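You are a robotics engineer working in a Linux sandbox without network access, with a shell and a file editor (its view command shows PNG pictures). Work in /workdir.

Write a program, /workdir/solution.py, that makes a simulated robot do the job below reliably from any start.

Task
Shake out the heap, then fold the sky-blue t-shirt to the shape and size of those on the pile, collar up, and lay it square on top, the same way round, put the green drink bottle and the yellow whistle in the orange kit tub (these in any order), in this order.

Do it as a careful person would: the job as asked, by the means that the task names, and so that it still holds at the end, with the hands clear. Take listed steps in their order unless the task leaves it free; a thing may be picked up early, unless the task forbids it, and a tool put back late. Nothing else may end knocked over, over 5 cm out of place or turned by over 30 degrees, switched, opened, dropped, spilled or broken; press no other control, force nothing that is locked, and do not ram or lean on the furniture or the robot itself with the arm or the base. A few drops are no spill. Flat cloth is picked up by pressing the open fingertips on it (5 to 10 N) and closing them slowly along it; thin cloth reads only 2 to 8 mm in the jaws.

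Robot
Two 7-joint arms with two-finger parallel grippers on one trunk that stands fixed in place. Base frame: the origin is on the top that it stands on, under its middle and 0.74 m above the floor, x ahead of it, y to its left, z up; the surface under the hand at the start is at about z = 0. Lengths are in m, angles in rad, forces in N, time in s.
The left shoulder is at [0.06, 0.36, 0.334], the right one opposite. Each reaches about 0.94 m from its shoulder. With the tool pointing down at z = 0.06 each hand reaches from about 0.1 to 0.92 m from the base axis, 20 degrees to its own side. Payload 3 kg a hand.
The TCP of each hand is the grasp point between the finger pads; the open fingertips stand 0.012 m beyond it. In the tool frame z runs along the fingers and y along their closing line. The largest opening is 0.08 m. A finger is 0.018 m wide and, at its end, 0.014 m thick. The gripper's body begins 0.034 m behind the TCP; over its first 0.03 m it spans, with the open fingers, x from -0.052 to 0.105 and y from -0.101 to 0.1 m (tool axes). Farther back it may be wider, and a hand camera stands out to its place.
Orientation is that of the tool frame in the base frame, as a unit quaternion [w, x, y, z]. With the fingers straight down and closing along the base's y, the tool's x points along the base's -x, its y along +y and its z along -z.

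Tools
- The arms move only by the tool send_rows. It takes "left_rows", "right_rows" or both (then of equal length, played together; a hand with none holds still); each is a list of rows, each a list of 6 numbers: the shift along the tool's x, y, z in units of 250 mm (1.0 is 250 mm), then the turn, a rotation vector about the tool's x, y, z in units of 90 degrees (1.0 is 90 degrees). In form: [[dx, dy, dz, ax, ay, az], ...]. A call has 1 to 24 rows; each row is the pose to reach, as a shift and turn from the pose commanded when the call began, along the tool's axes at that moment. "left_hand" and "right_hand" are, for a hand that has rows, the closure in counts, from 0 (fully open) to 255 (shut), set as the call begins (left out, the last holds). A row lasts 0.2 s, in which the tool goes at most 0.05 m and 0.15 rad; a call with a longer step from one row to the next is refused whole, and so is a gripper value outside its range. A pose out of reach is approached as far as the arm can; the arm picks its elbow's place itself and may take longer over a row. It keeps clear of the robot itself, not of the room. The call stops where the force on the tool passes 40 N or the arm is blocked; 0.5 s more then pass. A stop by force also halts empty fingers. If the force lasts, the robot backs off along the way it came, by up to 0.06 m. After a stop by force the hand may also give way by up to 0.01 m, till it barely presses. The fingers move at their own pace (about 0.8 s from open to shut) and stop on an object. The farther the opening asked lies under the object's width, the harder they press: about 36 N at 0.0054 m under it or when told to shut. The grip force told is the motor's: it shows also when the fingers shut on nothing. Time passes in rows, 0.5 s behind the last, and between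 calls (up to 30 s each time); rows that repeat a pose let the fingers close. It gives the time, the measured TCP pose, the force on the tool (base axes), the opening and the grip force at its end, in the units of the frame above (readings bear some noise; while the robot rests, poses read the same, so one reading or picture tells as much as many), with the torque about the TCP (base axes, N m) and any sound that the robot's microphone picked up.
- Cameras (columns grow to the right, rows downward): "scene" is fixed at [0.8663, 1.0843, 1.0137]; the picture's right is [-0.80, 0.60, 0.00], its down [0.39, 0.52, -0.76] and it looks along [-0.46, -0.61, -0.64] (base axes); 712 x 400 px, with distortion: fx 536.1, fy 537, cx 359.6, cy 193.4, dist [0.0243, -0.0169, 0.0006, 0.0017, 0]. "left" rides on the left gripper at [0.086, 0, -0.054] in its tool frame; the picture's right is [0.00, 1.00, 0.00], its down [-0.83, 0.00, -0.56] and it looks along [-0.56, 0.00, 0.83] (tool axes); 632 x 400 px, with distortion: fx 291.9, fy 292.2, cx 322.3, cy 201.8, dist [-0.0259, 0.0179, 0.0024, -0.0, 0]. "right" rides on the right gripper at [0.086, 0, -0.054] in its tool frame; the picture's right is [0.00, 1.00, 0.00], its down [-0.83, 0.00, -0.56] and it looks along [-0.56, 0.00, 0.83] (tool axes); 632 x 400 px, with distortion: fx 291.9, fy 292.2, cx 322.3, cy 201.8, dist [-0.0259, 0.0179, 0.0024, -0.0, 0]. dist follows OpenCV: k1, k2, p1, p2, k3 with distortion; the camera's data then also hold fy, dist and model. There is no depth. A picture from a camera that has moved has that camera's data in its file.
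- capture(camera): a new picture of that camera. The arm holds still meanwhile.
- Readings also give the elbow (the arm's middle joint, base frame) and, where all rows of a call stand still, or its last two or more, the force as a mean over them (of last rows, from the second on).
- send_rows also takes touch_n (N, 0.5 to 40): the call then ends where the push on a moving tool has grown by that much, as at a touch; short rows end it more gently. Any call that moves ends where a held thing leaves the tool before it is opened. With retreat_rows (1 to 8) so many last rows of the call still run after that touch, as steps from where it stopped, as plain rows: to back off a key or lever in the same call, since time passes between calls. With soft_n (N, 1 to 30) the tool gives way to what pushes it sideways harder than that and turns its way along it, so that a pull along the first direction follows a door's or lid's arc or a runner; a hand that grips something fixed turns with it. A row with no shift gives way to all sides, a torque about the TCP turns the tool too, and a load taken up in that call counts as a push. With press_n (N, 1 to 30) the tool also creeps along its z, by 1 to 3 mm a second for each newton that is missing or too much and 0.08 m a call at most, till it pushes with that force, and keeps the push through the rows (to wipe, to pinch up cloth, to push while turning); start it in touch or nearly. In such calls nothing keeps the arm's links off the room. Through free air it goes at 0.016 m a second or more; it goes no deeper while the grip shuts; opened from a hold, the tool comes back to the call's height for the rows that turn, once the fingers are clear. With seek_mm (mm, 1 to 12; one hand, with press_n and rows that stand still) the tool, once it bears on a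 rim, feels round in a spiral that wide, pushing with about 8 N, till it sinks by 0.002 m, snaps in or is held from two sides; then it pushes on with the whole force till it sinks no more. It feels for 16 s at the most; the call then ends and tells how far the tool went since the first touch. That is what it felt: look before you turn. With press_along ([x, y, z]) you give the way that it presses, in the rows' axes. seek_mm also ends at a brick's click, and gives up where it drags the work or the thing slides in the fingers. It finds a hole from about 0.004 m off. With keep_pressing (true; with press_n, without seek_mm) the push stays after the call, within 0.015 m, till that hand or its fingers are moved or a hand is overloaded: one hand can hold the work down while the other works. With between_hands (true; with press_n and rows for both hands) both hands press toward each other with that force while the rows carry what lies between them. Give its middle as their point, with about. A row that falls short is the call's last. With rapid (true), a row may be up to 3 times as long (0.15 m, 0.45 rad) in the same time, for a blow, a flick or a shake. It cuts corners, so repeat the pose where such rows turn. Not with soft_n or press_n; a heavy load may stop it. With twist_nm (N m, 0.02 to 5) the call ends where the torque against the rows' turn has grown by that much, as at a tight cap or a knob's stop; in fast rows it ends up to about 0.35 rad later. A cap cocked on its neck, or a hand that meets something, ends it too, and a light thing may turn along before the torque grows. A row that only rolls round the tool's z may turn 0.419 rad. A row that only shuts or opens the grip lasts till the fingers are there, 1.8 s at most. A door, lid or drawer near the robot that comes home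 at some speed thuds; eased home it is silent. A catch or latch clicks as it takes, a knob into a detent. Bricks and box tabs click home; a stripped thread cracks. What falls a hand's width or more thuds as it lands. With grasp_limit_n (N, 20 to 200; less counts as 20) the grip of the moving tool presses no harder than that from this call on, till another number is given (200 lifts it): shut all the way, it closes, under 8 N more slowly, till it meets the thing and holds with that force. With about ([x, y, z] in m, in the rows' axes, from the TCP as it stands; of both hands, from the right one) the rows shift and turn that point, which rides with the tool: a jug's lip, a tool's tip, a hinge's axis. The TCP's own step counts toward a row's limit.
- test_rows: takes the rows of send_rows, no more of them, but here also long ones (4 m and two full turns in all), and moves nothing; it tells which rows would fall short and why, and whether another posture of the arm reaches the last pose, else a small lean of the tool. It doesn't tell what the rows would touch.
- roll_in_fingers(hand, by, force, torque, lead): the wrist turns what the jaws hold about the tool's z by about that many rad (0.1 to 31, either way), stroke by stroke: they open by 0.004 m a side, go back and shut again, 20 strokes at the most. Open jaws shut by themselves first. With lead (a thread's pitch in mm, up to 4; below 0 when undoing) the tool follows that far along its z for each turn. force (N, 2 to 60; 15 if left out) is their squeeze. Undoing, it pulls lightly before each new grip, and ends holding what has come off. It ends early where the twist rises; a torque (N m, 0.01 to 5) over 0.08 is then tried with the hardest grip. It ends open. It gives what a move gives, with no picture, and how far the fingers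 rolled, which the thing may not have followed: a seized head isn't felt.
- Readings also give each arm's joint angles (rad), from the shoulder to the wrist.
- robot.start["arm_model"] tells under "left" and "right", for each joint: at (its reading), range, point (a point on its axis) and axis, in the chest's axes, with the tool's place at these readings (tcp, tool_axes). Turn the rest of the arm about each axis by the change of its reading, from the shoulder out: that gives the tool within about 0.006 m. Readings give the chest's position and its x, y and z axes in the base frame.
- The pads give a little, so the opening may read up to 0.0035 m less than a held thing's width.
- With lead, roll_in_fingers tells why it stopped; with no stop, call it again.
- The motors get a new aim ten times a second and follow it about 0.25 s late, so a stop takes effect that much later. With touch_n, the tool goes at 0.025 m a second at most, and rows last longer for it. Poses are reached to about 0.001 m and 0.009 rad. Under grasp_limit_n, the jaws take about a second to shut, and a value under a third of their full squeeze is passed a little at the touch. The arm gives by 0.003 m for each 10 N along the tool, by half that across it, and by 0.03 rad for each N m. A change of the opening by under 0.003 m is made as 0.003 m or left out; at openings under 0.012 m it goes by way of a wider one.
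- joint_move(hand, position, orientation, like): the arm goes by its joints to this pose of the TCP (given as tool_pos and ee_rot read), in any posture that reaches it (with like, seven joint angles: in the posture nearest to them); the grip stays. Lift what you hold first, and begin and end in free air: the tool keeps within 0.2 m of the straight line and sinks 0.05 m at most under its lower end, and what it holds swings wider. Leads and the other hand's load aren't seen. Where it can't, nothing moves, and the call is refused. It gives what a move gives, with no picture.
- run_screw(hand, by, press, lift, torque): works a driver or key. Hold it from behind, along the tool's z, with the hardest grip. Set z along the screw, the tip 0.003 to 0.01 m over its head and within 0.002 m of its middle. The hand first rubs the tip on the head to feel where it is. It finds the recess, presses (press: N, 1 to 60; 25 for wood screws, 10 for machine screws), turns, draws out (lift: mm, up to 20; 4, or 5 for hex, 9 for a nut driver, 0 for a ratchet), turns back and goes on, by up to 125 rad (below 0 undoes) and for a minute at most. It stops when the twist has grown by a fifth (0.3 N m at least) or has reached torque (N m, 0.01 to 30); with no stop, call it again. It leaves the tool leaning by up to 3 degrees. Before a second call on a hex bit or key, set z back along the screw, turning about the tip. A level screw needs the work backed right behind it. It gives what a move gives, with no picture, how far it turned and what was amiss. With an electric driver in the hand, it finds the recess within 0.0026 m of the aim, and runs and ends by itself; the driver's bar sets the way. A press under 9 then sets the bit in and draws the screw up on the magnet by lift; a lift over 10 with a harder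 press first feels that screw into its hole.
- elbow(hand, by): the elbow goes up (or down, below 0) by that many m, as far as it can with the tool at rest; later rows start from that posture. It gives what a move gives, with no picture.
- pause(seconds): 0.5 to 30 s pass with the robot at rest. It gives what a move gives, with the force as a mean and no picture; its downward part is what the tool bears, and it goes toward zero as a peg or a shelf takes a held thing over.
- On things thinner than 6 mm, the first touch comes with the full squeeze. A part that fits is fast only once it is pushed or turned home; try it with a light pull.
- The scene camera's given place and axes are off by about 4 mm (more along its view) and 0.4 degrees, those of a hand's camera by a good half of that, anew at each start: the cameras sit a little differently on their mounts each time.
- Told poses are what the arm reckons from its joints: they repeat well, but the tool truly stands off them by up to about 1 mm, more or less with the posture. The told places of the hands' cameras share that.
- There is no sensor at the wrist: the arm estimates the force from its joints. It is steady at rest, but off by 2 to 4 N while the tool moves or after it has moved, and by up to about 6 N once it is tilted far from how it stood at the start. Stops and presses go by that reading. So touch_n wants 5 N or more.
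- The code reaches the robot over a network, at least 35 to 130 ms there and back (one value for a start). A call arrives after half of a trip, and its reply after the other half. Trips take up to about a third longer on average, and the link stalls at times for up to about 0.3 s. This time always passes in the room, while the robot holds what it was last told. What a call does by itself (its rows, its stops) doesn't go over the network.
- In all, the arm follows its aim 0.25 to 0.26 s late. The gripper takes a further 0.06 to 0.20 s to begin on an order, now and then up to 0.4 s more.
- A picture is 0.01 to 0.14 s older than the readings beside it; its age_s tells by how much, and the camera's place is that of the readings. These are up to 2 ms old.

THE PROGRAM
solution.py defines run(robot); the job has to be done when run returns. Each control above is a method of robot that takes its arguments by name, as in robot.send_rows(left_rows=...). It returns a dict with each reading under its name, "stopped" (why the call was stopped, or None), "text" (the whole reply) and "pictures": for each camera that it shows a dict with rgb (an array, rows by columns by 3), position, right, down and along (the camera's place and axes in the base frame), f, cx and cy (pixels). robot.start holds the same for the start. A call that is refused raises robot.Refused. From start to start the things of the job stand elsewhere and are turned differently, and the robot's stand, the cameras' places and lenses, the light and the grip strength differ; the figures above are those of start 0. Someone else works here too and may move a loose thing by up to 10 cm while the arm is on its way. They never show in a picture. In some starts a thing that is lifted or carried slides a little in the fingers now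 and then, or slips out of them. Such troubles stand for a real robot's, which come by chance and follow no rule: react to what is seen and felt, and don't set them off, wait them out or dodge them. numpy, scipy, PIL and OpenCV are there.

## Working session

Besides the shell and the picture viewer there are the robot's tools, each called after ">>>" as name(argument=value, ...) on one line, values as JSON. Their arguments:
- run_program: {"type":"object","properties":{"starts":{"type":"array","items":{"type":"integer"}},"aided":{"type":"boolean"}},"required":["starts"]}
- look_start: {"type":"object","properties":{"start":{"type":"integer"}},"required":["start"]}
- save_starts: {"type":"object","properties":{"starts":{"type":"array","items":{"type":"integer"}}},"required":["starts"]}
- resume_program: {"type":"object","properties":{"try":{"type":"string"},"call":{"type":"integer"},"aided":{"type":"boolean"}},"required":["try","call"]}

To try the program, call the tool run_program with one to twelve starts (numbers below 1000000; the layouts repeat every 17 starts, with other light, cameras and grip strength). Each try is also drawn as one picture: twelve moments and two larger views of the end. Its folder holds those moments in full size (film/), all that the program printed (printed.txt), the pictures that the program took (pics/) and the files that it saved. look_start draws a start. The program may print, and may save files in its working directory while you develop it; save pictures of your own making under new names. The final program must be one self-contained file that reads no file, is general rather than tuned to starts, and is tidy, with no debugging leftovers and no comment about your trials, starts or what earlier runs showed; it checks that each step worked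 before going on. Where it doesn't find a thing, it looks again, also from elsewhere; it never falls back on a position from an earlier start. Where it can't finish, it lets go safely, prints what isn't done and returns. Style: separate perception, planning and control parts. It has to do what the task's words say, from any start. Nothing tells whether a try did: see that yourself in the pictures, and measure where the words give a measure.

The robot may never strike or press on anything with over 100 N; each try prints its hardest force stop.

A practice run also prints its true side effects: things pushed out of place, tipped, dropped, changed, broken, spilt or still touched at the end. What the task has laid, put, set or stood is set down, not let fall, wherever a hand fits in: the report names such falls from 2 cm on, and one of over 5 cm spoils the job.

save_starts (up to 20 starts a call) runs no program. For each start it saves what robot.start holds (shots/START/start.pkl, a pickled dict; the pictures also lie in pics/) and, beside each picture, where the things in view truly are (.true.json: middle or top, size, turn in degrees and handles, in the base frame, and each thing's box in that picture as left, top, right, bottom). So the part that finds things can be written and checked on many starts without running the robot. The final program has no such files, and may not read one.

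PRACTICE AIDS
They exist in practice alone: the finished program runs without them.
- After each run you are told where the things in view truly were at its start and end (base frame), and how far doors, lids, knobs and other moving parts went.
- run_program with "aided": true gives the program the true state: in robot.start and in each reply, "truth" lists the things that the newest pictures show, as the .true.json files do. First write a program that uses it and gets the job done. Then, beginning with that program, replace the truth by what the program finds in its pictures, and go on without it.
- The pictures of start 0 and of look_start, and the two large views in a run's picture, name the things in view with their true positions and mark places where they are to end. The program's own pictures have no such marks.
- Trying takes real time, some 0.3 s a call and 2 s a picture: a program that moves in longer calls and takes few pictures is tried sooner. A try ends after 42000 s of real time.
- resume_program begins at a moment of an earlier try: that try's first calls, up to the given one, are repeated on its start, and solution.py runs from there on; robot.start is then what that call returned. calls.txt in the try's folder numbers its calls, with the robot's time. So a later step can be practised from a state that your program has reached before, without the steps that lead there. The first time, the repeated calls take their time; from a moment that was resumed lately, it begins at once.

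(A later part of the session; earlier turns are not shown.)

```bash
cd /workdir; cat dev/src/6_job.py
```

```text
# =============================================================================
# The job
# =============================================================================

Kit = namedtuple("Kit", "name materials least_area find widths opening")
BOTTLE = Kit("bottle", ("green", "white"), 2e-4, find_bottle, (0.03, 0.062), FULL_GAP)
WHISTLE = Kit("whistle", ("yellow",), 1.5e-4, find_whistle, (0.008, 0.052), 0.055)


class Eyes:
    """Looks for the things, from other places too if need be."""

    ASIDE = ((0, 0), (-0.04, 0.05), (0.04, -0.05))

    def __init__(self, arms):
        self.arms, self.table = arms, None

    def survey(self, shift=(0, 0)):
        cameras = {"left": (0.33, 0.36, 0.62), "right": (0.33, -0.30, 0.62)}
        self.arms.travel({hand: eye_waypoint(hand, np.add(cameras[hand], at(shift, 0))) for hand in HANDS}, FULL_GAP)
        self.table = TableMap([self.arms.picture(hand) for hand in HANDS])

    def _search(self, name, material, least_area, inspect, near=None):
        """Find a thing on the map, then inspect it from close by."""
        for attempt, shift in enumerate(self.ASIDE * 2):
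            if attempt:
                self.survey(shift)
            spot = self.table.spot(material, least_area) if near is None or attempt else near
            found = None if spot is None else inspect(spot + shift)
            if found is not None:
                return found
        raise Trouble(f"the {name} cannot be found")

    def pile(self):
        return self._search("pile", "white", 0.008, lambda spot: find_pile(self.arms.look(spot, 0.45), spot))

    def tub(self):
        return self._search("tub", "orange", 0.004, lambda spot: find_tub(self.arms.look(spot, 0.45), spot))

    def item(self, kit, near=None):
        return self._search(kit.name, kit.materials[0], kit.least_area,
                            lambda spot: kit.find(self.arms.look(spot, 0.42), spot), near)

    def shirt(self, near=None, height=0.62, z=0.003):
        def inspect(spot):
            shirt = find_shirt(self.arms.look(spot, height), spot, z)
            if shirt is not None and not shirt.whole:
                shirt = find_shirt(self.arms.look(shirt.centre, height + 0.08), shirt.centre, z)
            return shirt if shirt is not None and shirt.whole else None

        return self._search("shirt", "shirt", 0.008, inspect, near)


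class ShirtWork:
    """Shakes out, folds and stacks the shirt."""

    def __init__(self, arms, eyes, pile):
        self.arms, self.eyes, self.pile = arms, eyes, pile
        self.table = eyes.table
        self.site = plan_folding_site(self.table, pile)
        self.shaken = False

    def do(self):
        for _ in range(3):
            try:
                return self.stack(self.fold(*self.spread()))
            except Spoilt as spoilt:
                print("Spreading the shirt out again:", spoilt)
                self.eyes.survey()
        raise Trouble("the shirt does not come out neatly")

    # --- Spreading ---

    def spread(self):
        """Get the shirt to lie flat, back up, where it can be folded."""
        near = None
        for _ in range(8):
            shirt = self.eyes.shirt(near, 0.62 if self.shaken else 0.45)
            hem = find_hem(shirt) if self.shaken else None
            if hem is not None:
                frame = fit_flat_shirt(shirt, hem_frame(hem))
                if (frame is not None and not shows_print(shirt) and abs(wrap(frame.angle - self.site.angle)) < 0.3
                        and Sites(self.table, frame.angle, frame.origin[None]).folding()[0] > -0.005):
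                    return frame, shirt
            near = None if hem is None else self._lay_by_hem(hem, shows_print(shirt))
            if near is None:
                near = self._shake_out(shirt)
        raise Trouble("the shirt does not come to lie flat")

    def _shake_out(self, shirt):
        """Shake the shirt out by its two farthest corners; returns where it then lies."""
        corners = farthest_corners(shirt)
        tips = [corner + 0.03 * inward for corner, inward in corners]
        grips, margin = plan_pair_grips(self.table, dict(zip(share(*tips)[0], tips)), (0, 0.5, -0.5, 1, -1))
        if margin < 0:
            return self._drag(corners)
        site, left = plan_first_site(self.table)
        loose = min(norm(tips[0] - tips[1]), SLEEVE_SPAN - 0.04)
        loose = loose if self.shaken else max(loose, 0.38)
        stages = plan_lay(grips, site, left, (loose, SLEEVE_SPAN), -0.05, 0.3, SLEEVE_HANG)
        if not self._hang_and_lay(stages, HEAP_GAP, None):
            return shirt.centre
        self.arms.let_go(HANDS)
        self.shaken = True
        return site.world([0, 0.16])

    def _drag(self, corners):
        hand, way = plan_heap_drag(self.table, corners)
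        held = self.arms.pinch({hand: way[0]}, HEAP_GAP) and self.arms.move({hand: way[1:]})
        self.arms.let_go([hand])
        return way[-4 if held else 0][:2]

    def _lay_by_hem(self, corners, front_up):
        """Lay the shirt back up by its hem; returns where it then lies, or None if out of reach."""
        hem = hem_frame(corners)
        points = {side: corner + pinch_depth() * hem.along - side * CORNER_INSET * hem.across
                  for side, corner in zip((-1, 1), corners)}
        site, left = self.site, left_side(self.site)
        taken = -left if front_up else left
        grips, margin = plan_pair_grips(self.table, {"left": points[taken], "right": points[-taken]})
        if margin < 0:
            site, left = plan_halfway_site(self.table, -left, left), -left
            grips, margin = plan_pair_grips(self.table, {"left": points[-taken], "right": points[taken]})
        if margin < 0:
            return None
        apart = max(norm(points[1] - points[-1]), 2 * (HEM_HALF - CORNER_INSET) - 0.012)
        stages = plan_lay(grips, site, left, (apart, apart), SHIRT_LENGTH + 0.02, pinch_depth(), HEM_HANG)
        if not self._hang_and_lay(stages, PINCH_GAP, dict.fromkeys(HANDS, hem.along)):
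            return hem.world([0, 0.2])
        self.arms.comb_off(HANDS, -site.along)
        return site.world([0, 0.2])

    def _hang_and_lay(self, stages, gap, inward):
        grips, lift, stretch, lay = stages
        arms = self.arms
        if arms.pinch({hand: way[0] for hand, way in grips.items()}, gap, inward) and arms.move(lift, FAST):
            if norm(stretch["left"][0] - lift["left"][-1]) > 0.005 and not arms.move(stretch, 0.025, touch_n=6):
                lay = narrowed(lay, norm(arms.place["left"][:2] - arms.place["right"][:2]) - 0.015)
            if arms.holds(HANDS) and arms.move(lay, [FAST] * 5 + [LAY_SPEED] * 2 + [STEADY]):
                return True
        arms.set_down(HANDS)
        return False

    # --- Folding ---

    def fold(self, frame, shirt):
        """Fold both sides in and the collar end over the hem; returns the folded shirt's box."""
        width, length = self.pile.size
        for side in (1, -1):
            crease = width / 2 - SIDE_BEND
            edges = side_points(shirt, frame, side)
            self._turn_over(plan_side_fold(self.table, frame, side, edges, crease), -side * frame.across)
            shirt = self.eyes.shirt(frame.world([0, 0.2]), z=0.005)
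            if np.percentile(side * frame.local(shirt.points)[:, 0], 99.5) > width / 2 + 0.035:
                raise Spoilt("a side is not folded in")
        strip = bounding_box(shirt, frame.angle)
        edges = [edge_point(shirt, strip.frame, 1, 1, side * max(strip.size[0] / 2 - 0.017, 0.076)) for side in (-1, 1)]
        crease = strip.size[1] / 2 - length + CROSS_BEND
        self._turn_over(plan_cross_fold(strip.frame, edges, crease), -strip.frame.along, 2)
        shirt = self.eyes.shirt(strip.frame.world([0, crease - length / 2]), 0.42, 0.008)
        package = bounding_box(shirt, strip.frame.angle)
        if np.abs(package.size - self.pile.size).max() > SIZE_TOLERANCE:
            raise Spoilt("the folded shirt is not of the pile's size")
        return package

    def _turn_over(self, ways, direction, layers=1):
        grips = {hand: way[0] for hand, way in ways.items()}
        for _ in range(2):
            if self.arms.pinch(grips, PINCH_GAP, dict.fromkeys(ways, direction), layers):
                break
            self.arms.let_go(ways)
        else:
            raise Spoilt("an edge does not come into the fingers")
        if not self.arms.move({hand: way[1:] for hand, way in ways.items()}, FOLD_SPEED):
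            self.arms.set_down(ways)
            raise Spoilt("an edge has slipped out of the fingers")
        self.arms.comb_off(ways, direction)

    # --- Stacking ---

    def stack(self, package):
        """Draw the folded shirt onto the pile, the fold leading, and square it up there."""
        pile = self.pile.frame
        side = -np.sign(pile.local(package.frame.origin)[0]) * CARRY_ACROSS
        lever = np.array([side * (package.size[0] / 2 - 0.025), package.size[1] / 2 - pinch_depth(CARRY_GAP)])
        hand = choose_hand(package.frame.world(lever), pile.world(lever))
        track, angles = plan_tow(hand, package.frame, pile, lever)
        heights = np.interp(np.linspace(0, 1, len(track)), [0, 0.15, 0.85, 1], [TIP, CARRY_Z, CARRY_Z, PILE_TOP + 0.024])
        self._pull(hand, plan_pull(self.table, hand, package, lever, [0, 1], track, angles, heights),
                   -package.frame.along, pile.along, 0.0)
        for _ in range(NUDGES + 1):
            shirt = self.eyes.shirt(pile.origin, 0.45, PILE_TOP + 0.005)
            package = bounding_box(shirt, pile.angle)
            corners = rectangle(package.size[0] / 2, -package.size[1] / 2, package.size[1] / 2)
            if np.abs(pile.world(corners) - package.frame.world(corners)).max() < 0.01 or _ == NUDGES:
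                return
            self._nudge(package)

    def _nudge(self, package):
        """Pull the shirt on the pile by the edge that has the farthest to go outward."""
        half, pile = package.size / 2, self.pile.frame
        choices = []
        for normal in np.array([[0, 1], [1, 0], [-1, 0], [0, -1]]):
            for place in (-1, 0, 1):
                lever = normal * (half - pinch_depth(CARRY_GAP)) + place * normal[::-1] * (half - 0.03)
                outward = package.frame.world(normal) - package.frame.origin
                step = pile.world(lever) - package.frame.world(lever)
                choices.append((step @ outward + 0.003 * (place == 0) - 0.004 * (normal[1] < 0), lever, normal, outward))
        _, lever, normal, outward = max(choices, key=lambda choice: choice[0])
        hand = choose_hand(pile.world(lever))
        track = np.linspace(package.frame.world(lever), pile.world(lever), 3)
        angles = package.frame.angle + np.linspace(0, wrap(pile.angle - package.frame.angle), 3)
        heights = PILE_TOP + np.array([TIP, 0.028, 0.024])
        self._pull(hand, plan_pull(self.table, hand, package, lever, normal, track, angles, heights),
                   -outward, outward, PILE_TOP)

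    def _pull(self, hand, way, inward, onward, support):
        if self.arms.pinch({hand: way[0]}, CARRY_GAP, {hand: inward}, 3, support):
            if self.arms.move({hand: way[1:]}, CARRY_SPEED):
                return self.arms.comb_off([hand], onward) if CARRY_COMB else self.arms.let_go([hand])
        self.arms.let_go([hand])


class KitWork:
    """Clears the bottle out of the way, and packs the tub."""

    def __init__(self, arms, eyes):
        self.arms, self.eyes = arms, eyes

    def park_bottle(self):
        """Set the bottle aside, so that neither the hands nor the shirt can knock it over."""
        table = self.eyes.table
        spots = [(table.spot(material, area), distance) for material, area, distance in
                 (("orange", 0.004, 0.16), ("yellow", 1.5e-4, 0.18), ("white", 0.008, 0.4), ("shirt", 0.008, 0.4))]
        keep_off = [(spot, distance) for spot, distance in spots if spot is not None]
        for _ in range(4):
            bottle = self.eyes.item(BOTTLE)
            place = plan_parking(table, choose_hand(bottle.frame.origin, keep_off[0][0]), keep_off)
            if norm(bottle.frame.origin - place) < 0.05:
                return self.eyes.survey()
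            done = self._transfer(BOTTLE, bottle, [Frame(place, k * np.pi / 4) for k in range(8)], 0.0)
            self.eyes.survey()
            if done:
                return
        raise Trouble("the bottle cannot be moved out of the way")

    def pack(self):
        self.eyes.survey()
        self._put_in_tub(BOTTLE, self._put_in_tub(WHISTLE, None))

    def _put_in_tub(self, kit, whistle):
        near = None
        for _ in range(5):
            item, tub = self.eyes.item(kit, near), self.eyes.tub()
            if np.all(np.abs(tub.local(item.frame.origin)) < np.array(TUB_SIZE[::-1]) / 2 - 0.005):
                return item
            near = tub.origin if self._transfer(kit, item, tub_places(tub, item, whistle), TUB_FLOOR) else None
            if near is None:
                self.eyes.survey()
        raise Trouble(f"the {kit.name} does not get into the tub")

    def _transfer(self, kit, item, places, floor):
        """Take a thing and set it down at one of the places. True if it was held all the way."""
        arms = self.arms
        hand, (grasp, release) = self._feasible(plan_transfers(self.eyes.table, item, places))
        arms.travel({hand: grasp + [0, 0, 0.09, 0, 0]}, kit.opening)
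        if not shows_at(arms.picture(hand), grasp[:2], item.z, kit.materials):
            return False
        arms.move({hand: [grasp + [0, 0, 0.035, 0, 0]]})
        if arms.feel_down(hand, item.z if kit is BOTTLE else TIP - 0.002):
            arms.move({hand: [arms.shifted(hand, rise=0.003)]})
        arms.squeeze([hand], 0.0)
        width, grasp = arms.gap(hand), arms.place[hand]
        release[2] = floor + grasp[2]
        placed = self._holds(hand, kit) and self._carry(hand, release)
        if not placed and self._holds(hand, kit):
            self._carry(hand, grasp)
        arms.squeeze([hand], width + 0.009 if self._holds(hand, kit) else kit.opening, rows=4)
        arms.move({hand: [arms.shifted(hand, rise=0.07)]})
        return placed

    def _holds(self, hand, kit):
        return kit.widths[0] < self.arms.gap(hand) < kit.widths[1]

    def _carry(self, hand, goal):
        """Carry the held thing just over the tub's rim, and feel its way down. True if it got there."""
        arms = self.arms
        over = goal + [0, 0, TUB_RIM, 0, 0]
        if not arms.move({hand: arms.route(hand, over, over[2] + 0.012)}):
            return False
        arms.feel_down(hand, goal[2] - 0.018)
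        return arms.place[hand][2] < goal[2] + 0.024 and arms.gap(hand) > 0.005

    def _feasible(self, transfers):
        """The first of the transfers that the robot says it can make."""
        self.arms.travel({hand: self.arms.rest_waypoint(hand) for hand in HANDS})
        for hand, way in transfers[:12]:
            up = [0, 0, 0.09, 0, 0]
            if self.arms.can_follow(hand, [way[0] + up, way[0], way[0] + up, way[1] + up, way[1]]):
                return hand, way
        return transfers[0]


def run(robot):
    arms = Arms(robot)
    eyes = Eyes(arms)
    kit = KitWork(arms, eyes)
    left_to_do = ["the shirt is not folded on the pile", "the bottle and the whistle are not both in the tub"]
    try:
        eyes.survey()
        kit.park_bottle()
        ShirtWork(arms, eyes, eyes.pile()).do()
        left_to_do.pop(0)
        kit.pack()
        left_to_do.pop(0)
    except (Trouble, robot.Refused) as trouble:
        print(f"Not done, since {trouble}: " + "; ".join(left_to_do))
        arms.set_down(HANDS)
    arms.travel({hand: arms.rest_waypoint(hand) for hand in HANDS}, FULL_GAP)
```

```bash
cd /workdir; cat dev/src/1_perception.py dev/src/2_map.py dev/src/3_kit.py
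```

```text
# =============================================================================
# Perception
# =============================================================================

# Where the open fingers show in a hand camera (normalised image coordinates, right half).
FINGER_IN_VIEW = np.array([[0.31, 0.19], [0.66, 0.19], [1.2, 0.70], [1.2, 0.9], [0.45, 0.9], [0.31, 0.58]])

# Materials by log(R/G) and log(B/G), both relative to the table's colour.
MATERIALS = {
    "table": lambda r, b: (np.abs(r) < 0.09) & (np.abs(b) < 0.13) & (r + 0.6 * b < 0.095),
    "white": lambda r, b: (r + 0.6 * b > 0.11) & (r > 0) & (r < 0.2) & (b > 0.03) & (b < 0.32),
    "shirt": lambda r, b: (b - r > 0.36) & (r < -0.1) & (b > 0.1),
    "wood": lambda r, b: (r > 0.1) & (r < 0.47) & (b < 0.05) & (b > -0.45),
    "orange": lambda r, b: (r > 0.47) & (b < -0.22),
    "yellow": lambda r, b: (r > 0.02) & (r < 0.40) & (b < -0.52),
    "green": lambda r, b: (r < -0.3) & (b < -0.25),
}


class View:
    """A picture of a hand camera, with the camera's model and its colour cast taken out."""

    def __init__(self, picture, cast=None):
        self.origin = np.array(picture["position"], float)
        u, _, vt = np.linalg.svd(np.array([picture[k] for k in ("right", "down", "along")], float))
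        self.axes = u @ vt
        self.focal = np.array([picture["f"], picture.get("fy", picture["f"])])
        self.centre = np.array([picture["cx"], picture["cy"]])
        self.distortion = np.array(picture.get("dist", [0] * 5), float)
        self.rgb = cv2.GaussianBlur(np.asarray(picture["rgb"], np.float32), (0, 0), 0.8)
        clear = np.ones(self.rgb.shape[:2], np.uint8)
        for side in (-1, 1):
            cv2.fillPoly(clear, [np.int32(FINGER_IN_VIEW * [side, 1] * self.focal + self.centre)], 0)
        self.clear = clear
        self.cast = self._table_colour() if cast is None else cast

    def _table_colour(self):
        """The commonest colour of the surface in front of the robot, as log(R/G) and log(B/G)."""
        top = TopView(self, (0.40, self.origin[1] / 2), (0.24, 0.32), 0.0, 0.006, cast=np.zeros(2))
        colours = np.column_stack([top.red[top.seen], top.blue[top.seen]])
        cast = np.median(colours, axis=0)
        for radius in (0.2, 0.08):
            cast = np.median(colours[np.linalg.norm(colours - cast, axis=1) < radius], axis=0)
        return cast

    def project(self, points):
        """Pixels of points; those behind the camera fall far outside the picture."""
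        local = (np.asarray(points, float) - self.origin) @ self.axes.T
        x, y = (local[..., k] / np.maximum(local[..., 2], 1e-3) for k in (0, 1))
        k1, k2, p1, p2, k3 = self.distortion
        r2 = np.minimum(x * x + y * y, 2.5)
        gain = 1 + r2 * (k1 + r2 * (k2 + r2 * k3))
        bent = np.stack([x * gain + 2 * p1 * x * y + p2 * (r2 + 2 * x * x),
                         y * gain + p1 * (r2 + 2 * y * y) + 2 * p2 * x * y], -1)
        return np.where(local[..., 2:] > 0.01, bent * self.focal + self.centre, -1e4)

    def top(self, centre, half, z=0.0, cell=0.0015):
        return TopView(self, centre, (half, half), z, cell, self.cast)


class TopView:
    """A picture laid onto the level plane at height z; rows run along x, columns along y."""

    def __init__(self, view, centre, half, z, cell, cast):
        self.cell, self.z = cell, z
        self.corner = np.asarray(centre, float)[:2] - half
        shape = np.round(2 * np.asarray(half) / cell).astype(int)
        self.xy = self.corner + cell * np.moveaxis(np.indices(shape), 0, -1)
        pixels = view.project(np.dstack([self.xy, np.full(shape, z)])).astype(np.float32)
        self.seen = cv2.remap(view.clear, pixels, None, cv2.INTER_NEAREST) > 0
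        level = np.log(cv2.remap(view.rgb, pixels, None, cv2.INTER_LINEAR, borderMode=cv2.BORDER_REPLICATE) + 6)
        self.light = level[..., 1]
        self.red = level[..., 0] - self.light - cast[0]
        self.blue = level[..., 2] - self.light - cast[1]

    def mask(self, material):
        return MATERIALS[material](self.red, self.blue) & self.seen

    def blob(self, mask, least_area, bridge=0.0, smooth=0.003):
        """The mask's chief patch near the middle, with its holes filled; None if it is too small."""
        mask = mask.astype(np.uint8)
        for operation, size in ((cv2.MORPH_OPEN, smooth), (cv2.MORPH_CLOSE, bridge)):
            width = 2 * int(size / self.cell / 2) + 1
            mask = cv2.morphologyEx(mask, operation, cv2.getStructuringElement(cv2.MORPH_ELLIPSE, (width, width)))
        labels, count = ndimage.label(mask)
        if count == 0:
            return None
        weight = 1 / (1 + (np.linalg.norm(self.xy - self.xy.mean((0, 1)), axis=-1) / 0.1) ** 4)
        patch = ndimage.binary_fill_holes(labels == 1 + np.argmax(np.bincount(labels.ravel(), weight.ravel())[1:]))
        return Blob(self, patch) if patch.sum() * self.cell ** 2 >= least_area else None


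class Blob:
    """A patch of a top view, with its outline running counter-clockwise."""

    SPACING = 0.002

    def __init__(self, top, patch):
        self.top, self.patch = top, patch
        self.points = top.xy[patch]
        self.area = len(self.points) * top.cell ** 2
        self.centre = self.points.mean(0)
        contours, _ = cv2.findContours(patch.astype(np.uint8), cv2.RETR_EXTERNAL, cv2.CHAIN_APPROX_NONE)
        edge = top.corner + top.cell * max(contours, key=len)[:, 0, ::-1].astype(float)
        if cv2.contourArea(np.float32(edge), oriented=True) < 0:
            edge = edge[::-1]
        self.outline = along_polygon(ndimage.gaussian_filter1d(edge, 1.0, axis=0, mode="wrap"), self.SPACING)
        self.whole = not (patch & ~ndimage.binary_erosion(top.seen, iterations=2)).any()

    def covers(self, points):
        cells = np.round((np.atleast_2d(points) - self.top.corner) / self.top.cell).astype(int)
        inside = ((cells >= 0) & (cells < self.patch.shape)).all(1)
        return inside & self.patch[tuple(np.where(inside[:, None], cells, 0).T)]

    def extreme(self, direction, near, radius):
        """The outline's outermost point in a direction, among those near a place."""
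        distance = np.linalg.norm(self.outline - near, axis=1)
        close = self.outline[distance <= max(radius, distance.min())]
        return close[np.argmax(close @ direction)]

    def corners(self, arm=0.02, least_turn=0.6):
        """Convex corners of the outline: (index, turn, inward direction)."""
        n = int(arm / self.SPACING)
        back, ahead = (np.roll(self.outline, k, 0) - self.outline for k in (n, -n))
        turn = wrap(np.arctan2(ahead[:, 1], ahead[:, 0]) - np.arctan2(-back[:, 1], -back[:, 0]))
        peaks = (turn > least_turn) & (turn == ndimage.maximum_filter1d(turn, 2 * n + 1, mode="wrap"))
        return [(i, turn[i], unit(unit(back[i]) + unit(ahead[i]))) for i in np.flatnonzero(peaks)]


Box = namedtuple("Box", "frame size")       # of a folded shirt: `along` points from the collar to the fold


def fit_outline(blob, polygon, guesses):
    """The frame that lays a polygon best onto a blob's outline, and the mean misfit."""
    model = along_polygon(polygon, 0.006)
    tree = cKDTree(blob.outline)

    def misfit(q):
        return tree.query(Frame(q[:2], q[2]).world(model))[0]

    fits = [least_squares(misfit, np.r_[g.origin, g.angle], loss="soft_l1", f_scale=0.004,
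                          x_scale=[1, 1, 5], diff_step=1e-3, max_nfev=25) for g in guesses]
    best = min(fits, key=lambda f: f.cost)
    return Frame(best.x[:2], wrap(best.x[2])), float(np.mean(misfit(best.x)))


def fit_box(blob, angle):
    """The rectangle whose sides follow a blob's edges: its frame (at the middle) and its size."""
    for band in (0.03, 0.012, 0.008):
        local = Frame(blob.centre, angle).local(blob.outline)
        low, high = np.percentile(local, [12, 88], axis=0)
        slopes, weights, edges = [], [], np.array([low, high])
        for k in (0, 1):
            inner = np.abs(local[:, 1 - k] - (low + high)[1 - k] / 2) < 0.42 * (high - low)[1 - k]
            for end in (0, 1):
                side = local[inner & (np.abs(local[:, k] - edges[end, k]) < band)]
                if len(side) > 10:
                    edges[end, k] = np.median(side[:, k])
                    slopes.append(np.polyfit(side[:, 1 - k], side[:, k], 1)[0] * (2 * k - 1))
                    weights.append(len(side) ** 2)
        middle = Frame(blob.centre, angle).world(edges.mean(0))
        angle += np.average(slopes, weights=weights) if slopes else 0.0
    return Frame(middle, wrap(angle)), edges[1] - edges[0]


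def bounding_box(blob, angle):
    """Like `fit_box`, but round the blob's outermost points."""
    frame, _ = fit_box(blob, angle)
    low, high = np.percentile(frame.local(blob.outline), [1.5, 98.5], axis=0)
    return Box(frame.shifted(*(low + high) / 2), high - low)


def edge_point(blob, frame, axis, sign, level):
    """The outermost point of a blob along a frame's axis, where the other coordinate is `level`."""
    local = frame.local(blob.points)
    off = np.abs(local[:, 1 - axis] - level)
    row = local[off < off.min() + 0.004]
    point = row.mean(0)
    point[axis] = sign * np.max(sign * row[:, axis])
    return frame.world(point)


def long_axis(blob):
    (_, _), (w, h), degrees = cv2.minAreaRect(np.float32(blob.outline))
    return np.radians(degrees) + (0 if w > h else np.pi / 2)


# --- The shirt ---

def find_shirt(view, near, z=0.003):
    top = view.top(near, 0.42, z)
    return top.blob(top.mask("shirt"), 0.008, bridge=0.006)


def shows_print(shirt):
    """Whether the white number of the front can be seen."""
    inner = ndimage.binary_erosion(shirt.patch, iterations=6)
    pale = ndimage.binary_opening(inner & ~shirt.top.mask("shirt"), iterations=2)
    return pale.sum() * shirt.top.cell ** 2 > 2e-4


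def farthest_corners(shirt):
    """The two sharp corners that lie farthest apart, each as (point, inward direction)."""
    corners = shirt.corners(0.014, 0.3)

    def merit(pair):
        (i, turn_i, _), (j, turn_j, _) = pair
        return norm(shirt.outline[i] - shirt.outline[j]) + 0.025 * (min(turn_i, 1.3) + min(turn_j, 1.3))

    pair = max(((a, b) for k, a in enumerate(corners) for b in corners[:k]), key=merit)
    return [(shirt.outline[i], inward) for i, _, inward in pair]


def find_hem(shirt):
    """A straight edge as long as the hem with cloth behind it: its two corners, or None."""
    outline, count = shirt.outline, len(shirt.outline)
    corners = [i for i, _, _ in shirt.corners(0.03, 0.7)]
    best, best_merit = None, 0.0
    for i in corners:
        for j in corners:
            length = norm(outline[j] - outline[i])
            if not 0.27 < length < 0.36:
                continue
            edge = Frame((outline[i] + outline[j]) / 2, bearing(outline[j] - outline[i]) + np.pi / 2)
            bulge = np.abs(edge.local(outline[np.arange(i, i + (j - i) % count) % count])[:, 1]).max()
            if bulge > 0.035:
                continue
            across, along = np.meshgrid(np.linspace(-0.13, 0.13, 9), np.linspace(0.04, 0.2, 7))
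            filled = shirt.covers(edge.world(np.column_stack([across.ravel(), along.ravel()]))).mean()
            beside = shirt.covers(edge.world([[s * 0.2, v] for s in (-1, 1) for v in (0.03, 0.07, 0.11, 0.15)]))
            merit = 2 * filled - 0.6 * beside.mean() - 4 * bulge - 4 * abs(length - 2 * HEM_HALF) - 1.45
            if merit > best_merit:
                best, best_merit = (edge, outline[i], outline[j]), merit
    if best is None:
        return None
    edge = best[0]
    return [shirt.extreme(sign * edge.across - edge.along, corner, 0.03) for sign, corner in zip((-1, 1), best[1:])]


def hem_frame(corners):
    return Frame((corners[0] + corners[1]) / 2, bearing(corners[1] - corners[0]) + np.pi / 2)


def fit_flat_shirt(shirt, hem):
    """The frame of a shirt that lies flat, with its origin on the hem; None if it is not flat."""
    frame, misfit = fit_outline(shirt, SHIRT_OUTLINE, [hem])
    body = along_polygon(np.vstack([SHIRT_BODY, SHIRT_BODY[::-1] * [-1, 1]]), 0.01)
    return frame if misfit < 0.012 and shirt.covers(frame.world(body)).mean() > 0.95 else None


def side_points(shirt, frame, side):
    """Where to take one side of the shirt: at its hem corner and at the tip of its sleeve."""
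    corner = frame.local(shirt.extreme(side * frame.across - frame.along, frame.world([side * HEM_HALF, 0]), 0.06))
    tip = frame.local(shirt.extreme(side * frame.across + 0.2 * frame.along, frame.world([side * 0.2, 0.33]), 0.1))
    return [edge_point(shirt, frame, 0, side, along) for along in (corner[1] + CORNER_INSET, tip[1] - CORNER_INSET)]


# --- The pile ---

PILE_SHADE = np.array([0.006, 0.008])       # the rounded, shaded rim that does not show as white

def white_patch(top):
    """White cloth that lies on a wooden board."""
    bases = np.min([np.linalg.norm(top.xy - s, axis=-1) for s in SHOULDER.values()], axis=0) < 0.1
    pale = top.mask("white") & ~bases & (top.light > np.median(top.light[top.mask("table")]) - 0.1)
    return top.blob(pale, 0.012, bridge=0.008, smooth=0.009)


def find_pile(view, near):
    """The top shirt of the pile, if it is wholly in view."""
    blob = white_patch(view.top(near, 0.24, PILE_TOP - 0.012))
    if blob is None or not blob.whole:
        return None
    frame, size = bounding_box(blob, long_axis(blob))
    if not (0.15 < size[0] < 0.24 and 0.18 < size[1] < 0.29):
        return None
    # The neckline shows as a dark seam near one end.
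    light = blob.top.light
    seams = np.maximum(cv2.GaussianBlur(light, (0, 0), 7) - cv2.GaussianBlur(light, (0, 0), 1.5), 0)
    across, along = np.moveaxis(frame.local(blob.top.xy), -1, 0)
    middle = (np.abs(across) < 0.05) & ndimage.binary_erosion(blob.patch, iterations=4)
    darkness = [np.mean(seams[middle & (np.abs(along - end * (size[1] / 2 - 0.045)) < 0.035)] ** 2) for end in (-1, 1)]
    return Box(Frame(frame.origin, wrap(frame.angle + np.pi * (darkness[1] > darkness[0]))), size + PILE_SHADE)


# --- The table and what stands on it ---

class TableMap:
    """What covers each cell of the table, and how far each cell is from obstacles."""

    CELL = 0.005
    MIDDLE, HALF = np.array([0.35, 0.0]), np.array([0.6, 1.0])
    KINDS = ("unseen", "other", "table", "shirt", "wood", "white", "orange", "yellow", "green")

    def __init__(self, views):
        tops = [TopView(v, self.MIDDLE, self.HALF, 0.0, self.CELL, v.cast) for v in views]
        self.xy = tops[0].xy
        self.kind = np.zeros(self.xy.shape[:2], int)
        nearest = np.full(self.kind.shape, np.inf)
        for view, top in zip(views, tops):
            slant = np.where(top.seen, np.linalg.norm(self.xy - view.origin[:2], axis=-1), np.inf)
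            kind = np.ones_like(self.kind)
            for number, name in enumerate(self.KINDS[2:], 2):
                kind[top.mask(name)] = number
            self.kind = np.where(slant < nearest, kind, self.kind)
            nearest = np.minimum(nearest, slant)

        surface = self.patch(self.of("table"), 0.1)
        if surface is None:
            raise Trouble("the table top is not in view")
        self.low, self.high = self.xy[surface].min(0), self.xy[surface].max(0)
        self.low[0] = min(self.low[0], 0.0)
        self.middle = np.array([0.43, np.clip((self.low[1] + self.high[1]) / 2, -0.06, 0.06)])
        self.on_table = ((self.xy >= self.low) & (self.xy <= self.high)).all(-1)
        self.robot = np.min([np.linalg.norm(self.xy - s, axis=-1) - 0.1 for s in SHOULDER.values()]
                            + [np.linalg.norm(self.xy, axis=-1) - 0.06], axis=0) < 0

        # Whatever stands beside the table may be tall.
        beside = (self.xy[..., 1] < self.low[1] - 0.05) | (self.xy[..., 1] > self.high[1] + 0.05)
        things = self.on_table & ndimage.binary_opening(~self.of("unseen", "table", "shirt"), iterations=2)
        raised = self.on_table & ndimage.binary_opening(self.of("white", "orange", "green"))
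        self.cloth_room = self._distance(things | self.robot | ~self.on_table)
        self.finger_room = self._distance(things | self.robot | beside)
        self.hand_room = self._distance(ndimage.binary_dilation(raised) | self.robot | beside)

    def _distance(self, blocked):
        return (ndimage.distance_transform_edt(~blocked) - ndimage.distance_transform_edt(blocked)) * self.CELL

    def of(self, *names):
        return np.isin(self.kind, [self.KINDS.index(name) for name in names])

    def patch(self, mask, least_area):
        labels, count = ndimage.label(ndimage.binary_opening(mask))
        sizes = np.bincount(labels.ravel())[1:] * self.CELL ** 2
        return labels == 1 + np.argmax(sizes) if count and sizes.max() >= least_area else None

    def spot(self, material, least_area):
        """Roughly where a thing of that material is, or None."""
        patch = self.patch(self.of(material) & self.on_table & ~self.robot, least_area)
        return None if patch is None else self.xy[patch].mean(0)

    def room(self, field, points):
        cells = np.round((np.asarray(points)[..., :2] - self.xy[0, 0]) / self.CELL).astype(int)
        return field[np.clip(cells[..., 0], 0, field.shape[0] - 1), np.clip(cells[..., 1], 0, field.shape[1] - 1)]

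    def hand_clearance(self, points, yaw):
        """How far the body of a hand at table level stays from all that stands higher than it."""
        heading, closing = toward(yaw), toward(yaw + np.pi / 2)
        return np.min([self.room(self.hand_room, points + a * heading + b * closing) - radius
                       for a, b, radius in HAND_BODY], axis=0)


# --- The kit ---

# `frame` has its origin where the thing is grasped, at height z, and `along` toward cap or mouthpiece.
Item = namedtuple("Item", "frame z standing")
RING = toward(np.linspace(0, 2 * np.pi, 24, endpoint=False)).T


def fit_solid(view, blob, solid, guesses):
    """The frame in which a solid (points: across, along, z) shows the blob's hull, and the misfit."""
    seen = (blob.outline @ RING.T).max(0)
    scale = ((view.origin[2] - blob.top.z) / (view.origin[2] - solid[:, 2]))[:, None]

    def misfit(q):
        shown = view.origin[:2] + scale * (Frame(q[:2], q[2]).world(solid[:, :2]) - view.origin[:2])
        return (shown @ RING.T).max(0) - seen

    best = min((least_squares(misfit, np.r_[blob.centre, angle], loss="soft_l1", f_scale=0.002, x_scale=[1, 1, 10])
                for angle in guesses), key=lambda fit: fit.cost)
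    return Frame(best.x[:2], wrap(best.x[2])), float(np.mean(np.abs(best.fun)))


def find_tub(view, near):
    """The tub's frame; `along` runs its long way."""
    top = view.top(near, 0.24, TUB_RIM)
    blob = top.blob(top.mask("orange"), 0.008, bridge=0.012, smooth=0.004)
    if blob is None or not blob.whole:
        return None
    corners = rectangle(TUB_SIZE[1] / 2 - 0.012, 0.012 - TUB_SIZE[0] / 2, TUB_SIZE[0] / 2 - 0.012)
    rim = (corners[:, None] + 0.012 * RING).reshape(-1, 2)
    solid = np.array([at(p, z) for p in rim for z in (TUB_FLOOR, TUB_RIM)])
    frame, misfit = fit_solid(view, blob, solid, [long_axis(blob)])
    return frame if misfit < 0.005 else None


def support_under(view, point):
    """The height of what a standing thing stands on: the table or a board."""
    top = view.top(point, 0.045, BOARD_TOP)
    return BOARD_TOP if top.mask("wood").sum() > 0.35 * top.mask("table").sum() else 0.0


def find_bottle(view, near):
    top = view.top(near, 0.24, 0.05)
    green = top.mask("green")
    close = ndimage.distance_transform_edt(~ndimage.binary_opening(green)) * top.cell < 0.06
    blob = top.blob(green | (top.mask("white") & close), 0.002, bridge=0.008, smooth=0.005)
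    if blob is None or not blob.whole or (green & blob.patch).sum() * top.cell ** 2 < 1e-4:
        return None
    rings = np.array([[*(radius * spoke), height] for height, radius in BOTTLE_PROFILE for spoke in RING])
    upright, upright_misfit = fit_solid(view, blob, rings + [0, 0, BOARD_TOP / 2], [0.0])
    lying, lying_misfit = fit_solid(view, blob, rings[:, [0, 2, 1]] + [0, -BOTTLE_MIDDLE, BOTTLE_RADIUS],
                                    long_axis(blob) + np.array([0, np.pi]))
    if min(upright_misfit, lying_misfit) > 0.008:
        return None
    if upright_misfit < lying_misfit:
        return Item(Frame(upright.origin, 0.0), support_under(view, upright.origin) + BOTTLE_CAP, True)
    return Item(lying, BOTTLE_RADIUS, False)


def find_whistle(view, near):
    top = view.top(near, 0.22, 0.016, 0.001)
    blob = top.blob(top.mask("yellow"), 2.5e-4, bridge=0.004, smooth=0.004)
    if blob is None or not blob.whole:
        return None
    depth = ndimage.distance_transform_edt(blob.patch)
    chamber = top.xy[depth > 0.85 * depth.max()].mean(0)
    axis = np.linalg.eigh(np.cov(blob.points.T))[1][:, 1]
    return Item(Frame(chamber, bearing(axis * np.sign(axis @ (blob.centre - chamber) + 1e-9))), 0.016, False)


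def shows_at(view, point, z, materials):
    """Whether a picture shows one of the materials at a place."""
    top = view.top(point, 0.006, z, 0.001)
    return np.any([top.mask(material) for material in materials], axis=0).mean() > 0.5
```

```bash
cd /workdir; cat dev/spy.py dev/build.sh solution.py; cat dev/sheet.py; cat dev/t_job.py; cat dev/stub.py; cut -c1-260 runs/009_start15/log.txt | tail -50; nproc
```

```text
"""Practice harness: logs every call, with the true state when there is one."""
import sys,time,os,re,traceback,inspect,pickle
import numpy as np
np.set_printoptions(precision=3,suppress=True,linewidth=200)
def start_no(): return int(re.search(r'start(\d+)',os.getcwd()).group(1))
class Spy:
    def __init__(s,robot,limit=None):
        s.r=robot; s.start=robot.start; s.Refused=robot.Refused; s.n=0; s.t0=time.time(); s.truth={}; s.shown=None; s.limit=limit; s.hist=[]
        s.see(robot.start)
    def see(s,r):
        for t in r.get('truth') or []: s.truth[t['name']]=t
    def __getattr__(s,name):
        f=getattr(s.r,name)
        def call(**kw):
            who='/'.join(fr.function for fr in inspect.stack(0)[1:6][::-1] if fr.function not in ('move','go','<lambda>','<listcomp>','inspect','_search','run','_over'))
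            r=f(**kw); s.n+=1; s.see(r)
            if name=='capture': print(f'[{s.n}] capture {kw["camera"]} {who}')
            elif 'left_tool_pos' in r:
                hs=[h for h in ('left','right') if h+'_rows' in kw or kw.get('hand')==h]
                print(f"[{s.n}] {who} t={r['t']} real={time.time()-s.t0:.0f} "+' '.join(f"{h[0].upper()}={np.array(r[h+'_tool_pos'])} F={np.round(r[h+'_force']).astype(int)} g={r[h+'_finger_gap']}" for h in hs)+(f" STOP={r['stopped']}" if r['stopped'] else '')+(' '+name if name!='send_rows' else ''))
                extra=[x for x in r['text'].split('\n') if x and not x.startswith(('left_','right_','chest','t:','left joints','right joints','taken'))]
                if extra and not r['stopped']: print('     ',[e[:200] for e in extra])
            else: print(f'[{s.n}] {name}',r['text'][:200])
            sh=s.truth.get('sky-blue t-shirt')
            if sh:
                line='h0 %s h1 %s s2 %s s3 %s n %s open %s top %s'%(*sh['own_corners'],sh.get('neck'),sh['lies_open'],sh['top_z'])
                if line!=s.shown and name!='capture': print('        ',line); s.shown=line
            if name=='capture': s.hist.append((s.n,dict(s.truth))); pickle.dump(s.hist,open('truth.pkl','wb'))
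            return r
        return call
def logged(f):
    def run(robot):
        out=sys.stdout; sys.stdout=open('log.txt','w',buffering=1)
        try: f(Spy(robot)); msg='ok'
        except Exception: traceback.print_exc(file=sys.stdout); msg=traceback.format_exc()[-200:]
        sys.stdout=out; print(msg)
    return run
def tell(obj,name,fmt=lambda r:r):
    f=getattr(obj,name)
    def g(*a,**k):
        r=f(*a,**k); print('  >>',name,None if r is None else fmt(r)); return r
    setattr(obj,name,g)
#!/bin/sh
cd /workdir/dev && cat src/*.py > main.py && python3 -c "import main"
import sys; sys.path.insert(0,'/workdir/dev')
from spy import *
import main as M
@logged
def run(robot):
    arms=M.Arms(robot); eyes=M.Eyes(arms); kit=M.KitWork(arms,eyes)
    for n in ('item','tub','pile'): tell(eyes,n)
    tell(M,'plan_parking'); tell(kit,'_feasible',lambda r:(r[0],r[1].round(3).tolist())); tell(kit,'_transfer'); tell(M,'shows_at')
    eyes.survey()
    try: kit.park_bottle()
    except M.Trouble as e: print('TROUBLE',e)
    try: eyes.pile(); eyes.shirt(None,0.45)
    except M.Trouble as e: print('TROUBLE',e)
    try: kit.pack()
    except M.Trouble as e: print('TROUBLE',e)
    arms.travel({hand: arms.rest_waypoint(hand) for hand in M.HANDS}, 0.08)
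import sys,glob; sys.path.insert(0,'/workdir/dev')
from lib import *
from crop import grid
def hand_pics(d): return [f[:-4] for f in sorted(glob.glob(d+'/pics/*.png')) if 'scene' not in f and '000_' not in f]
def top(f,size=0.62,px=460,z=0.005,c=None):
    p=load(f)
    if c is None:
        h=cv2.cvtColor(p['rgb'],cv2.COLOR_RGB2HSV); m=((h[...,0]>90)&(h[...,0]<112)&(h[...,1]>60)&(h[...,2]>50)).astype(np.uint8)
        n,l,st,ce=cv2.connectedComponentsWithStats(m); 
        if n<2: return np.zeros((px,px,3),np.uint8)
        x,y,w,hh,_=st[1+np.argmax(st[1:,4])]; c=on_plane(p,[[x+w/2,y+hh/2]])[0]
    r=size/px; im=ortho(p,z,(c[0]-size/2,c[0]+size/2-1e-9),(c[1]-size/2,c[1]+size/2-1e-9),r)[:px,:px,::-1].copy()
    cv2.putText(im,f.replace('/workdir/','').replace('runs/','').replace('/pics',''),(4,14),0,0.45,(0,255,255),1); return im
if __name__=='__main__':
    i=int(sys.argv[1]); cv2.imwrite(sys.argv[2],grid([top(hand_pics(d)[i],px=360) for d in sys.argv[3:]],4))
import sys,importlib,time,glob; sys.path.insert(0,'/workdir/dev')
import numpy as np
from mock import Mock
from t_perc import views
from t_pile import truth
import main as M, stub
from scipy import ndimage
for k in map(int,sys.argv[1:]):
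  for front in (k%2==1,):
    importlib.reload(M); t0=time.time(); R=Mock(k); V=views(f'/workdir/runs/005_start{k}')[:2]
    rep=R.reply
    def reply():
        r=rep(); r['left_force']=r['right_force']=[0,0,8]; return r
    R.reply=reply
    arms=M.Arms(R); arms.picture=lambda h:None; eyes=M.Eyes(arms); T0=M.TableMap(V)
    g=ndimage.binary_dilation(T0.of('green'),iterations=9)&~T0.of('orange','wood','yellow')
    class M2(M.TableMap):
        def of(s,*n):
            s.kind[g]=2; return M.TableMap.of(s,*n)
    eyes.table=M2(V)
    w=truth(k).get('folded white t-shirt'); c=eyes.table.spot('white',0.008)
    pile=M.Box(M.Frame(c if k!=15 else np.array([0.1,0.57]),np.pi if k in (0,15) else 0.05),np.array([0.189,0.229]))
    def heap(near,h,z):
        s=eyes.table.spot('shirt',0.008); eyes.arms.look(s,h); return max([M.find_shirt(v,s) for v in V if M.find_shirt(v,s)],key=lambda b:b.area)
    print('start',k,'front',front); stub.rehearse(M,eyes,front,heap)
    W=M.ShirtWork(arms,eyes,pile)
    try: W.do()
    except M.Trouble as e: print('TROUBLE',e)
    print('  calls',R.n,'t %.0f'%R.t,'cpu %.0f'%(time.time()-t0),'bad',len(R.bad),[b for i,b in enumerate(R.bad) if i==0 or R.bad[i-1][0]!=b[0]])
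"""Synthetic shirt pictures, so that the job's motions can be rehearsed without cloth."""
import numpy as np, cv2
def poly_blob(M,poly,printed=False):
    class Top: pass
    t=Top(); t.cell=0.0015; t.corner=poly.mean(0)-0.42; n=560
    t.xy=t.corner+t.cell*np.moveaxis(np.indices((n,n)),0,-1); t.seen=np.ones((n,n),bool)
    m=np.zeros((n,n),np.uint8); cv2.fillPoly(m,[np.int32((poly-t.corner)/t.cell)[:,::-1]],1)
    mm=m.copy()
    if printed: mm[265:295,265:295]=0
    t.mask=lambda k:mm>0
    return M.Blob(t,m>0)
def rehearse(M,eyes,front_up,real_shirt=None):
    """replaces eyes.shirt by a sequence of ideal states"""
    st={'poly':None,'print':False,'n':0}; real=real_shirt or eyes.shirt
    def shirt(near=None,height=0.62,z=0.003):
        if st['poly'] is None: return real(near,height,z)
        eyes.arms.look(near,height); return poly_blob(M,st['poly'],st['print'])
    eyes.shirt=shirt
    lay=M.plan_lay
    def plan_lay(points,site,left,apart,start,end,hang):
        print('  lay at',site.origin.round(2),round(np.degrees(site.angle)),'left',left,flush=True)
        if hang==M.SLEEVE_HANG:
            h=np.array([[.1625,0],[.155,.25],[.24,.31]]); st['poly']=site.world(np.vstack([h,h[::-1]*[-1,1]])); st['print']=front_up
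        else: st['poly']=site.world(M.SHIRT_OUTLINE); st['print']=False; st['site']=site
        return lay(points,site,left,apart,start,end,hang)
    M.plan_lay=plan_lay
    drag=M.plan_heap_drag
    def plan_heap_drag(table,corners):
        hand,way=drag(table,corners); print('  drag',hand,way[0].round(2),way[-1].round(2),flush=True)
        F=M.Frame(way[-1,:2],M.bearing(way[-4,:2]-way[-1,:2])); st['poly']=F.world([[0,-0.03],[.1,.15],[.1,.25],[0,.42],[-.1,.25],[-.1,.15]])
        return hand,way
    M.plan_heap_drag=plan_heap_drag
    sf=M.plan_side_fold
    def plan_side_fold(table,frame,side,edges,crease):
        P=frame.local(st['poly']); P[:,0]=side*np.minimum(side*P[:,0],0.095); st['poly']=frame.world(P); return sf(table,frame,side,edges,crease)
    M.plan_side_fold=plan_side_fold
    cf=M.plan_cross_fold
    def plan_cross_fold(frame,edges,crease):
        st['poly']=frame.world(M.rectangle(0.095,crease-0.222,crease+0.008)); return cf(frame,edges,crease)
    M.plan_cross_fold=plan_cross_fold
    tw=M.plan_tow
    def plan_tow(hand,start,end,lever):
        st['poly']=M.Frame(end.world([0.014,-0.005]),end.angle+0.03).world(M.rectangle(0.095,-.115,.115)); r=tw(hand,start,end,lever)
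        print('  tow',hand,r[0][0].round(2),r[0][15].round(2),r[0][-1].round(2),'angle err',round(np.degrees(M.wrap(r[1][-1]-end.angle)),1),flush=True); return r
    M.plan_tow=plan_tow
[238] _put_in_tub/g/_transfer/squeeze t=215.3 real=1080 L=[ 0.226 -0.235  0.027] F=[-1  0 -1] g=0.0227
[239] _put_in_tub/g/_transfer/_carry t=216.9 real=1088 L=[ 0.175 -0.224  0.109] F=[1 0 0] g=0.0227
      ['left hand out of reach, approached as far as the arm can: row 5 (row 5: the arm would meet the other arm; short by 0.023 m and 0.087 rad)']
[240] _put_in_tub/g/_transfer/_carry t=218.2 real=1095 L=[ 0.225 -0.234  0.085] F=[ 0  0 -1] g=0.0227
[241] g/_transfer/_carry/feel_down t=221.7 real=1110 L=[ 0.225 -0.235  0.026] F=[ 1 -1  0] g=0.0227 STOP=stopped in row 14 (left hand): the force on the tool changed by as much as was asked; the commanded pose now lies on the row's line, as far along as the to
[242] _put_in_tub/g/_transfer/squeeze t=223.2 real=1115 L=[ 0.226 -0.235  0.027] F=[ 1 -1 -1] g=0.0317
[243] pack/_put_in_tub/g/_transfer t=224.2 real=1118 L=[ 0.225 -0.234  0.097] F=[ 0  1 -1] g=0.0317
  >> _transfer False
[244] _put_in_tub/survey/travel t=227.1 real=1126 L=[0.386 0.361 0.535] F=[ 0  0 -1] g=0.0796 R=[ 0.385 -0.299  0.534] F=[ 1 -1  1] g=0.0799
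[245] capture left pack/_put_in_tub/survey/picture
[246] capture right pack/_put_in_tub/survey/picture
[247] look/travel t=228.8 real=1132 L=[0.37  0.461 0.33 ] F=[ 0  2 -1] g=0.0796 R=[ 0.34  -0.24   0.326] F=[2 0 0] g=0.0799
[248] capture right item/look/picture
  >> item Item(frame=Frame(origin=array([ 0.225, -0.235]), angle=-2.1167419885377514), z=0.016, standing=False)
[249] look/travel t=231.2 real=1141 L=[0.37  0.461 0.33 ] F=[ 0  1 -1] g=0.0796 R=[ 0.316 -0.161  0.349] F=[1 0 1] g=0.0799
[250] capture right tub/look/picture
  >> tub Frame(origin=array([ 0.094, -0.17 ]), angle=np.float64(1.6258203209251576))
[251] g/_feasible/travel t=233.4 real=1148 L=[0.37  0.461 0.33 ] F=[-1  1 -1] g=0.0796 R=[ 0.369 -0.46   0.33 ] F=[0 0 0] g=0.0799
[252] test_rows left hand would fall short: row 10, 11, 12 (row 10: the arm would meet the other arm; short by 0.025 m and 0.105 rad; another posture of the arm reaches the last pose)
[253] test_rows left hand would fall short: row 10, 11, 12 (row 10: the arm would meet the other arm; short by 0.006 m and 0.035 rad; another posture of the arm reaches the last pose)
[254] test_rows left hand would fall short: row 13 (row 13: the arm would meet the robot's body; short by 0.012 m and 3.735 rad; another posture of the arm reaches the last pose)
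[255] test_rows left hand would fall short: row 13, 14, 15, 16, 17, 18 (row 13: the arm would meet the robot's body; short by 0.015 m and 3.892 rad; another posture of the arm reaches the last pose)
[256] test_rows left hand would fall short: row 6, 7, 8, 9, 12, 13, 14, 15, 16, 17 (row 6: the arm would meet the other arm; short by 0.03 m and 0.035 rad; another posture of the arm reaches the last pose)
[257] test_rows left hand would fall short: row 6, 7, 8, 9 (row 6: the arm would meet the other arm; short by 0.03 m and 0.035 rad; another posture of the arm reaches the last pose)
[258] test_rows left hand would fall short: row 11, 12, 13, 14, 15, 16, 17, 18, 19, 20, 21, 22 (row 11: the arm would meet the robot's body; short by 0.007 m and 0.96 rad; no clear posture reaches the last pose from 
[259] test_rows left hand would fall short: row 11, 12, 13, 14, 15, 16, 17, 18, 19, 20, 21, 22 (row 11: the arm would meet the robot's body; short by 0.007 m and 0.96 rad; no clear posture reaches the last pose from 
[260] test_rows right hand would fall short: row 11, 20, 23 (row 11: the arm would meet the robot's body; short by 0.019 m and 4.451 rad; another posture of the arm reaches the last pose)
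[261] test_rows right hand would fall short: row 11, 20, 24 (row 11: the arm would meet the robot's body; short by 0.019 m and 4.451 rad; another posture of the arm reaches the last pose)
[262] test_rows right hand would fall short: row 15, 16 (row 15: the arm would meet the robot's body; short by 0.004 m and 0.07 rad; another posture of the arm reaches the last pose)
[263] test_rows right hand would fall short: row 15, 16 (row 15: the arm would meet the robot's body; short by 0.02 m and 0.297 rad; another posture of the arm reaches the last pose)
  >> _feasible ('left', [[0.225, -0.235, 0.016, -2.117, 0.0], [0.079, -0.205, 0.016, -1.516, 0.0]])
[264] g/_transfer/travel t=237.4 real=1199 L=[ 0.225 -0.234  0.106] F=[0 1 0] g=0.0547
[265] capture left pack/_put_in_tub/g/_transfer/picture
  >> shows_at True
[266] pack/_put_in_tub/g/_transfer t=238.5 real=1203 L=[ 0.225 -0.235  0.051] F=[1 1 0] g=0.0547
[267] _put_in_tub/g/_transfer/feel_down t=240.6 real=1210 L=[ 0.226 -0.235  0.024] F=[-1  0  0] g=0.0547 STOP=stopped in row 8 (left hand): the force on the tool changed by as much as was asked; the commanded pose now lies on the row's line, as far along as th
[268] pack/_put_in_tub/g/_transfer t=241.3 real=1213 L=[ 0.226 -0.234  0.027] F=[-1  1 -2] g=0.0547
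[269] _put_in_tub/g/_transfer/squeeze t=243.1 real=1221 L=[ 0.226 -0.234  0.027] F=[-1  1 -2] g=0.0227
[270] _put_in_tub/g/_transfer/_carry t=244.7 real=1229 L=[ 0.177 -0.224  0.109] F=[ 1  0 -1] g=0.0227
      ['left hand out of reach, approached as far as the arm can: row 5 (row 5: the arm would meet the other arm; short by 0.026 m and 0.105 rad)']
[271] _put_in_tub/g/_transfer/_carry t=246.0 real=1235 L=[ 0.226 -0.234  0.084] F=[1 0 0] g=0.0227
[272] g/_transfer/_carry/feel_down t=249.5 real=1253 L=[ 0.226 -0.236  0.027] F=[0 2 2] g=0.0227 STOP=stopped in row 14 (left hand): the force on the tool changed by as much as was asked; the commanded pose now lies on the row's line, as far along as the tool 
[273] _put_in_tub/g/_transfer/squeeze t=250.6 real=1257 L=[ 0.226 -0.234  0.026] F=[0 2 0] g=0.0317
[274] pack/_put_in_tub/g/_transfer t=251.6 real=1260 L=[ 0.226 -0.234  0.096] F=[ 0  1 -2] g=0.0317
  >> _transfer False
[275] _put_in_tub/survey/travel t=254.5 real=1269 L=[0.388 0.362 0.534] F=[ 1  0 -1] g=0.0799 R=[ 0.386 -0.298  0.534] F=[1 0 0] g=0.0799
[276] capture left pack/_put_in_tub/survey/picture
[277] capture right pack/_put_in_tub/survey/picture
TROUBLE the whistle does not get into the tub
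[278] travel t=256.0 real=1276 L=[0.372 0.461 0.329] F=[ 1  1 -1] g=0.0799 R=[ 0.369 -0.46   0.33 ] F=[1 0 0] g=0.0799
2
```

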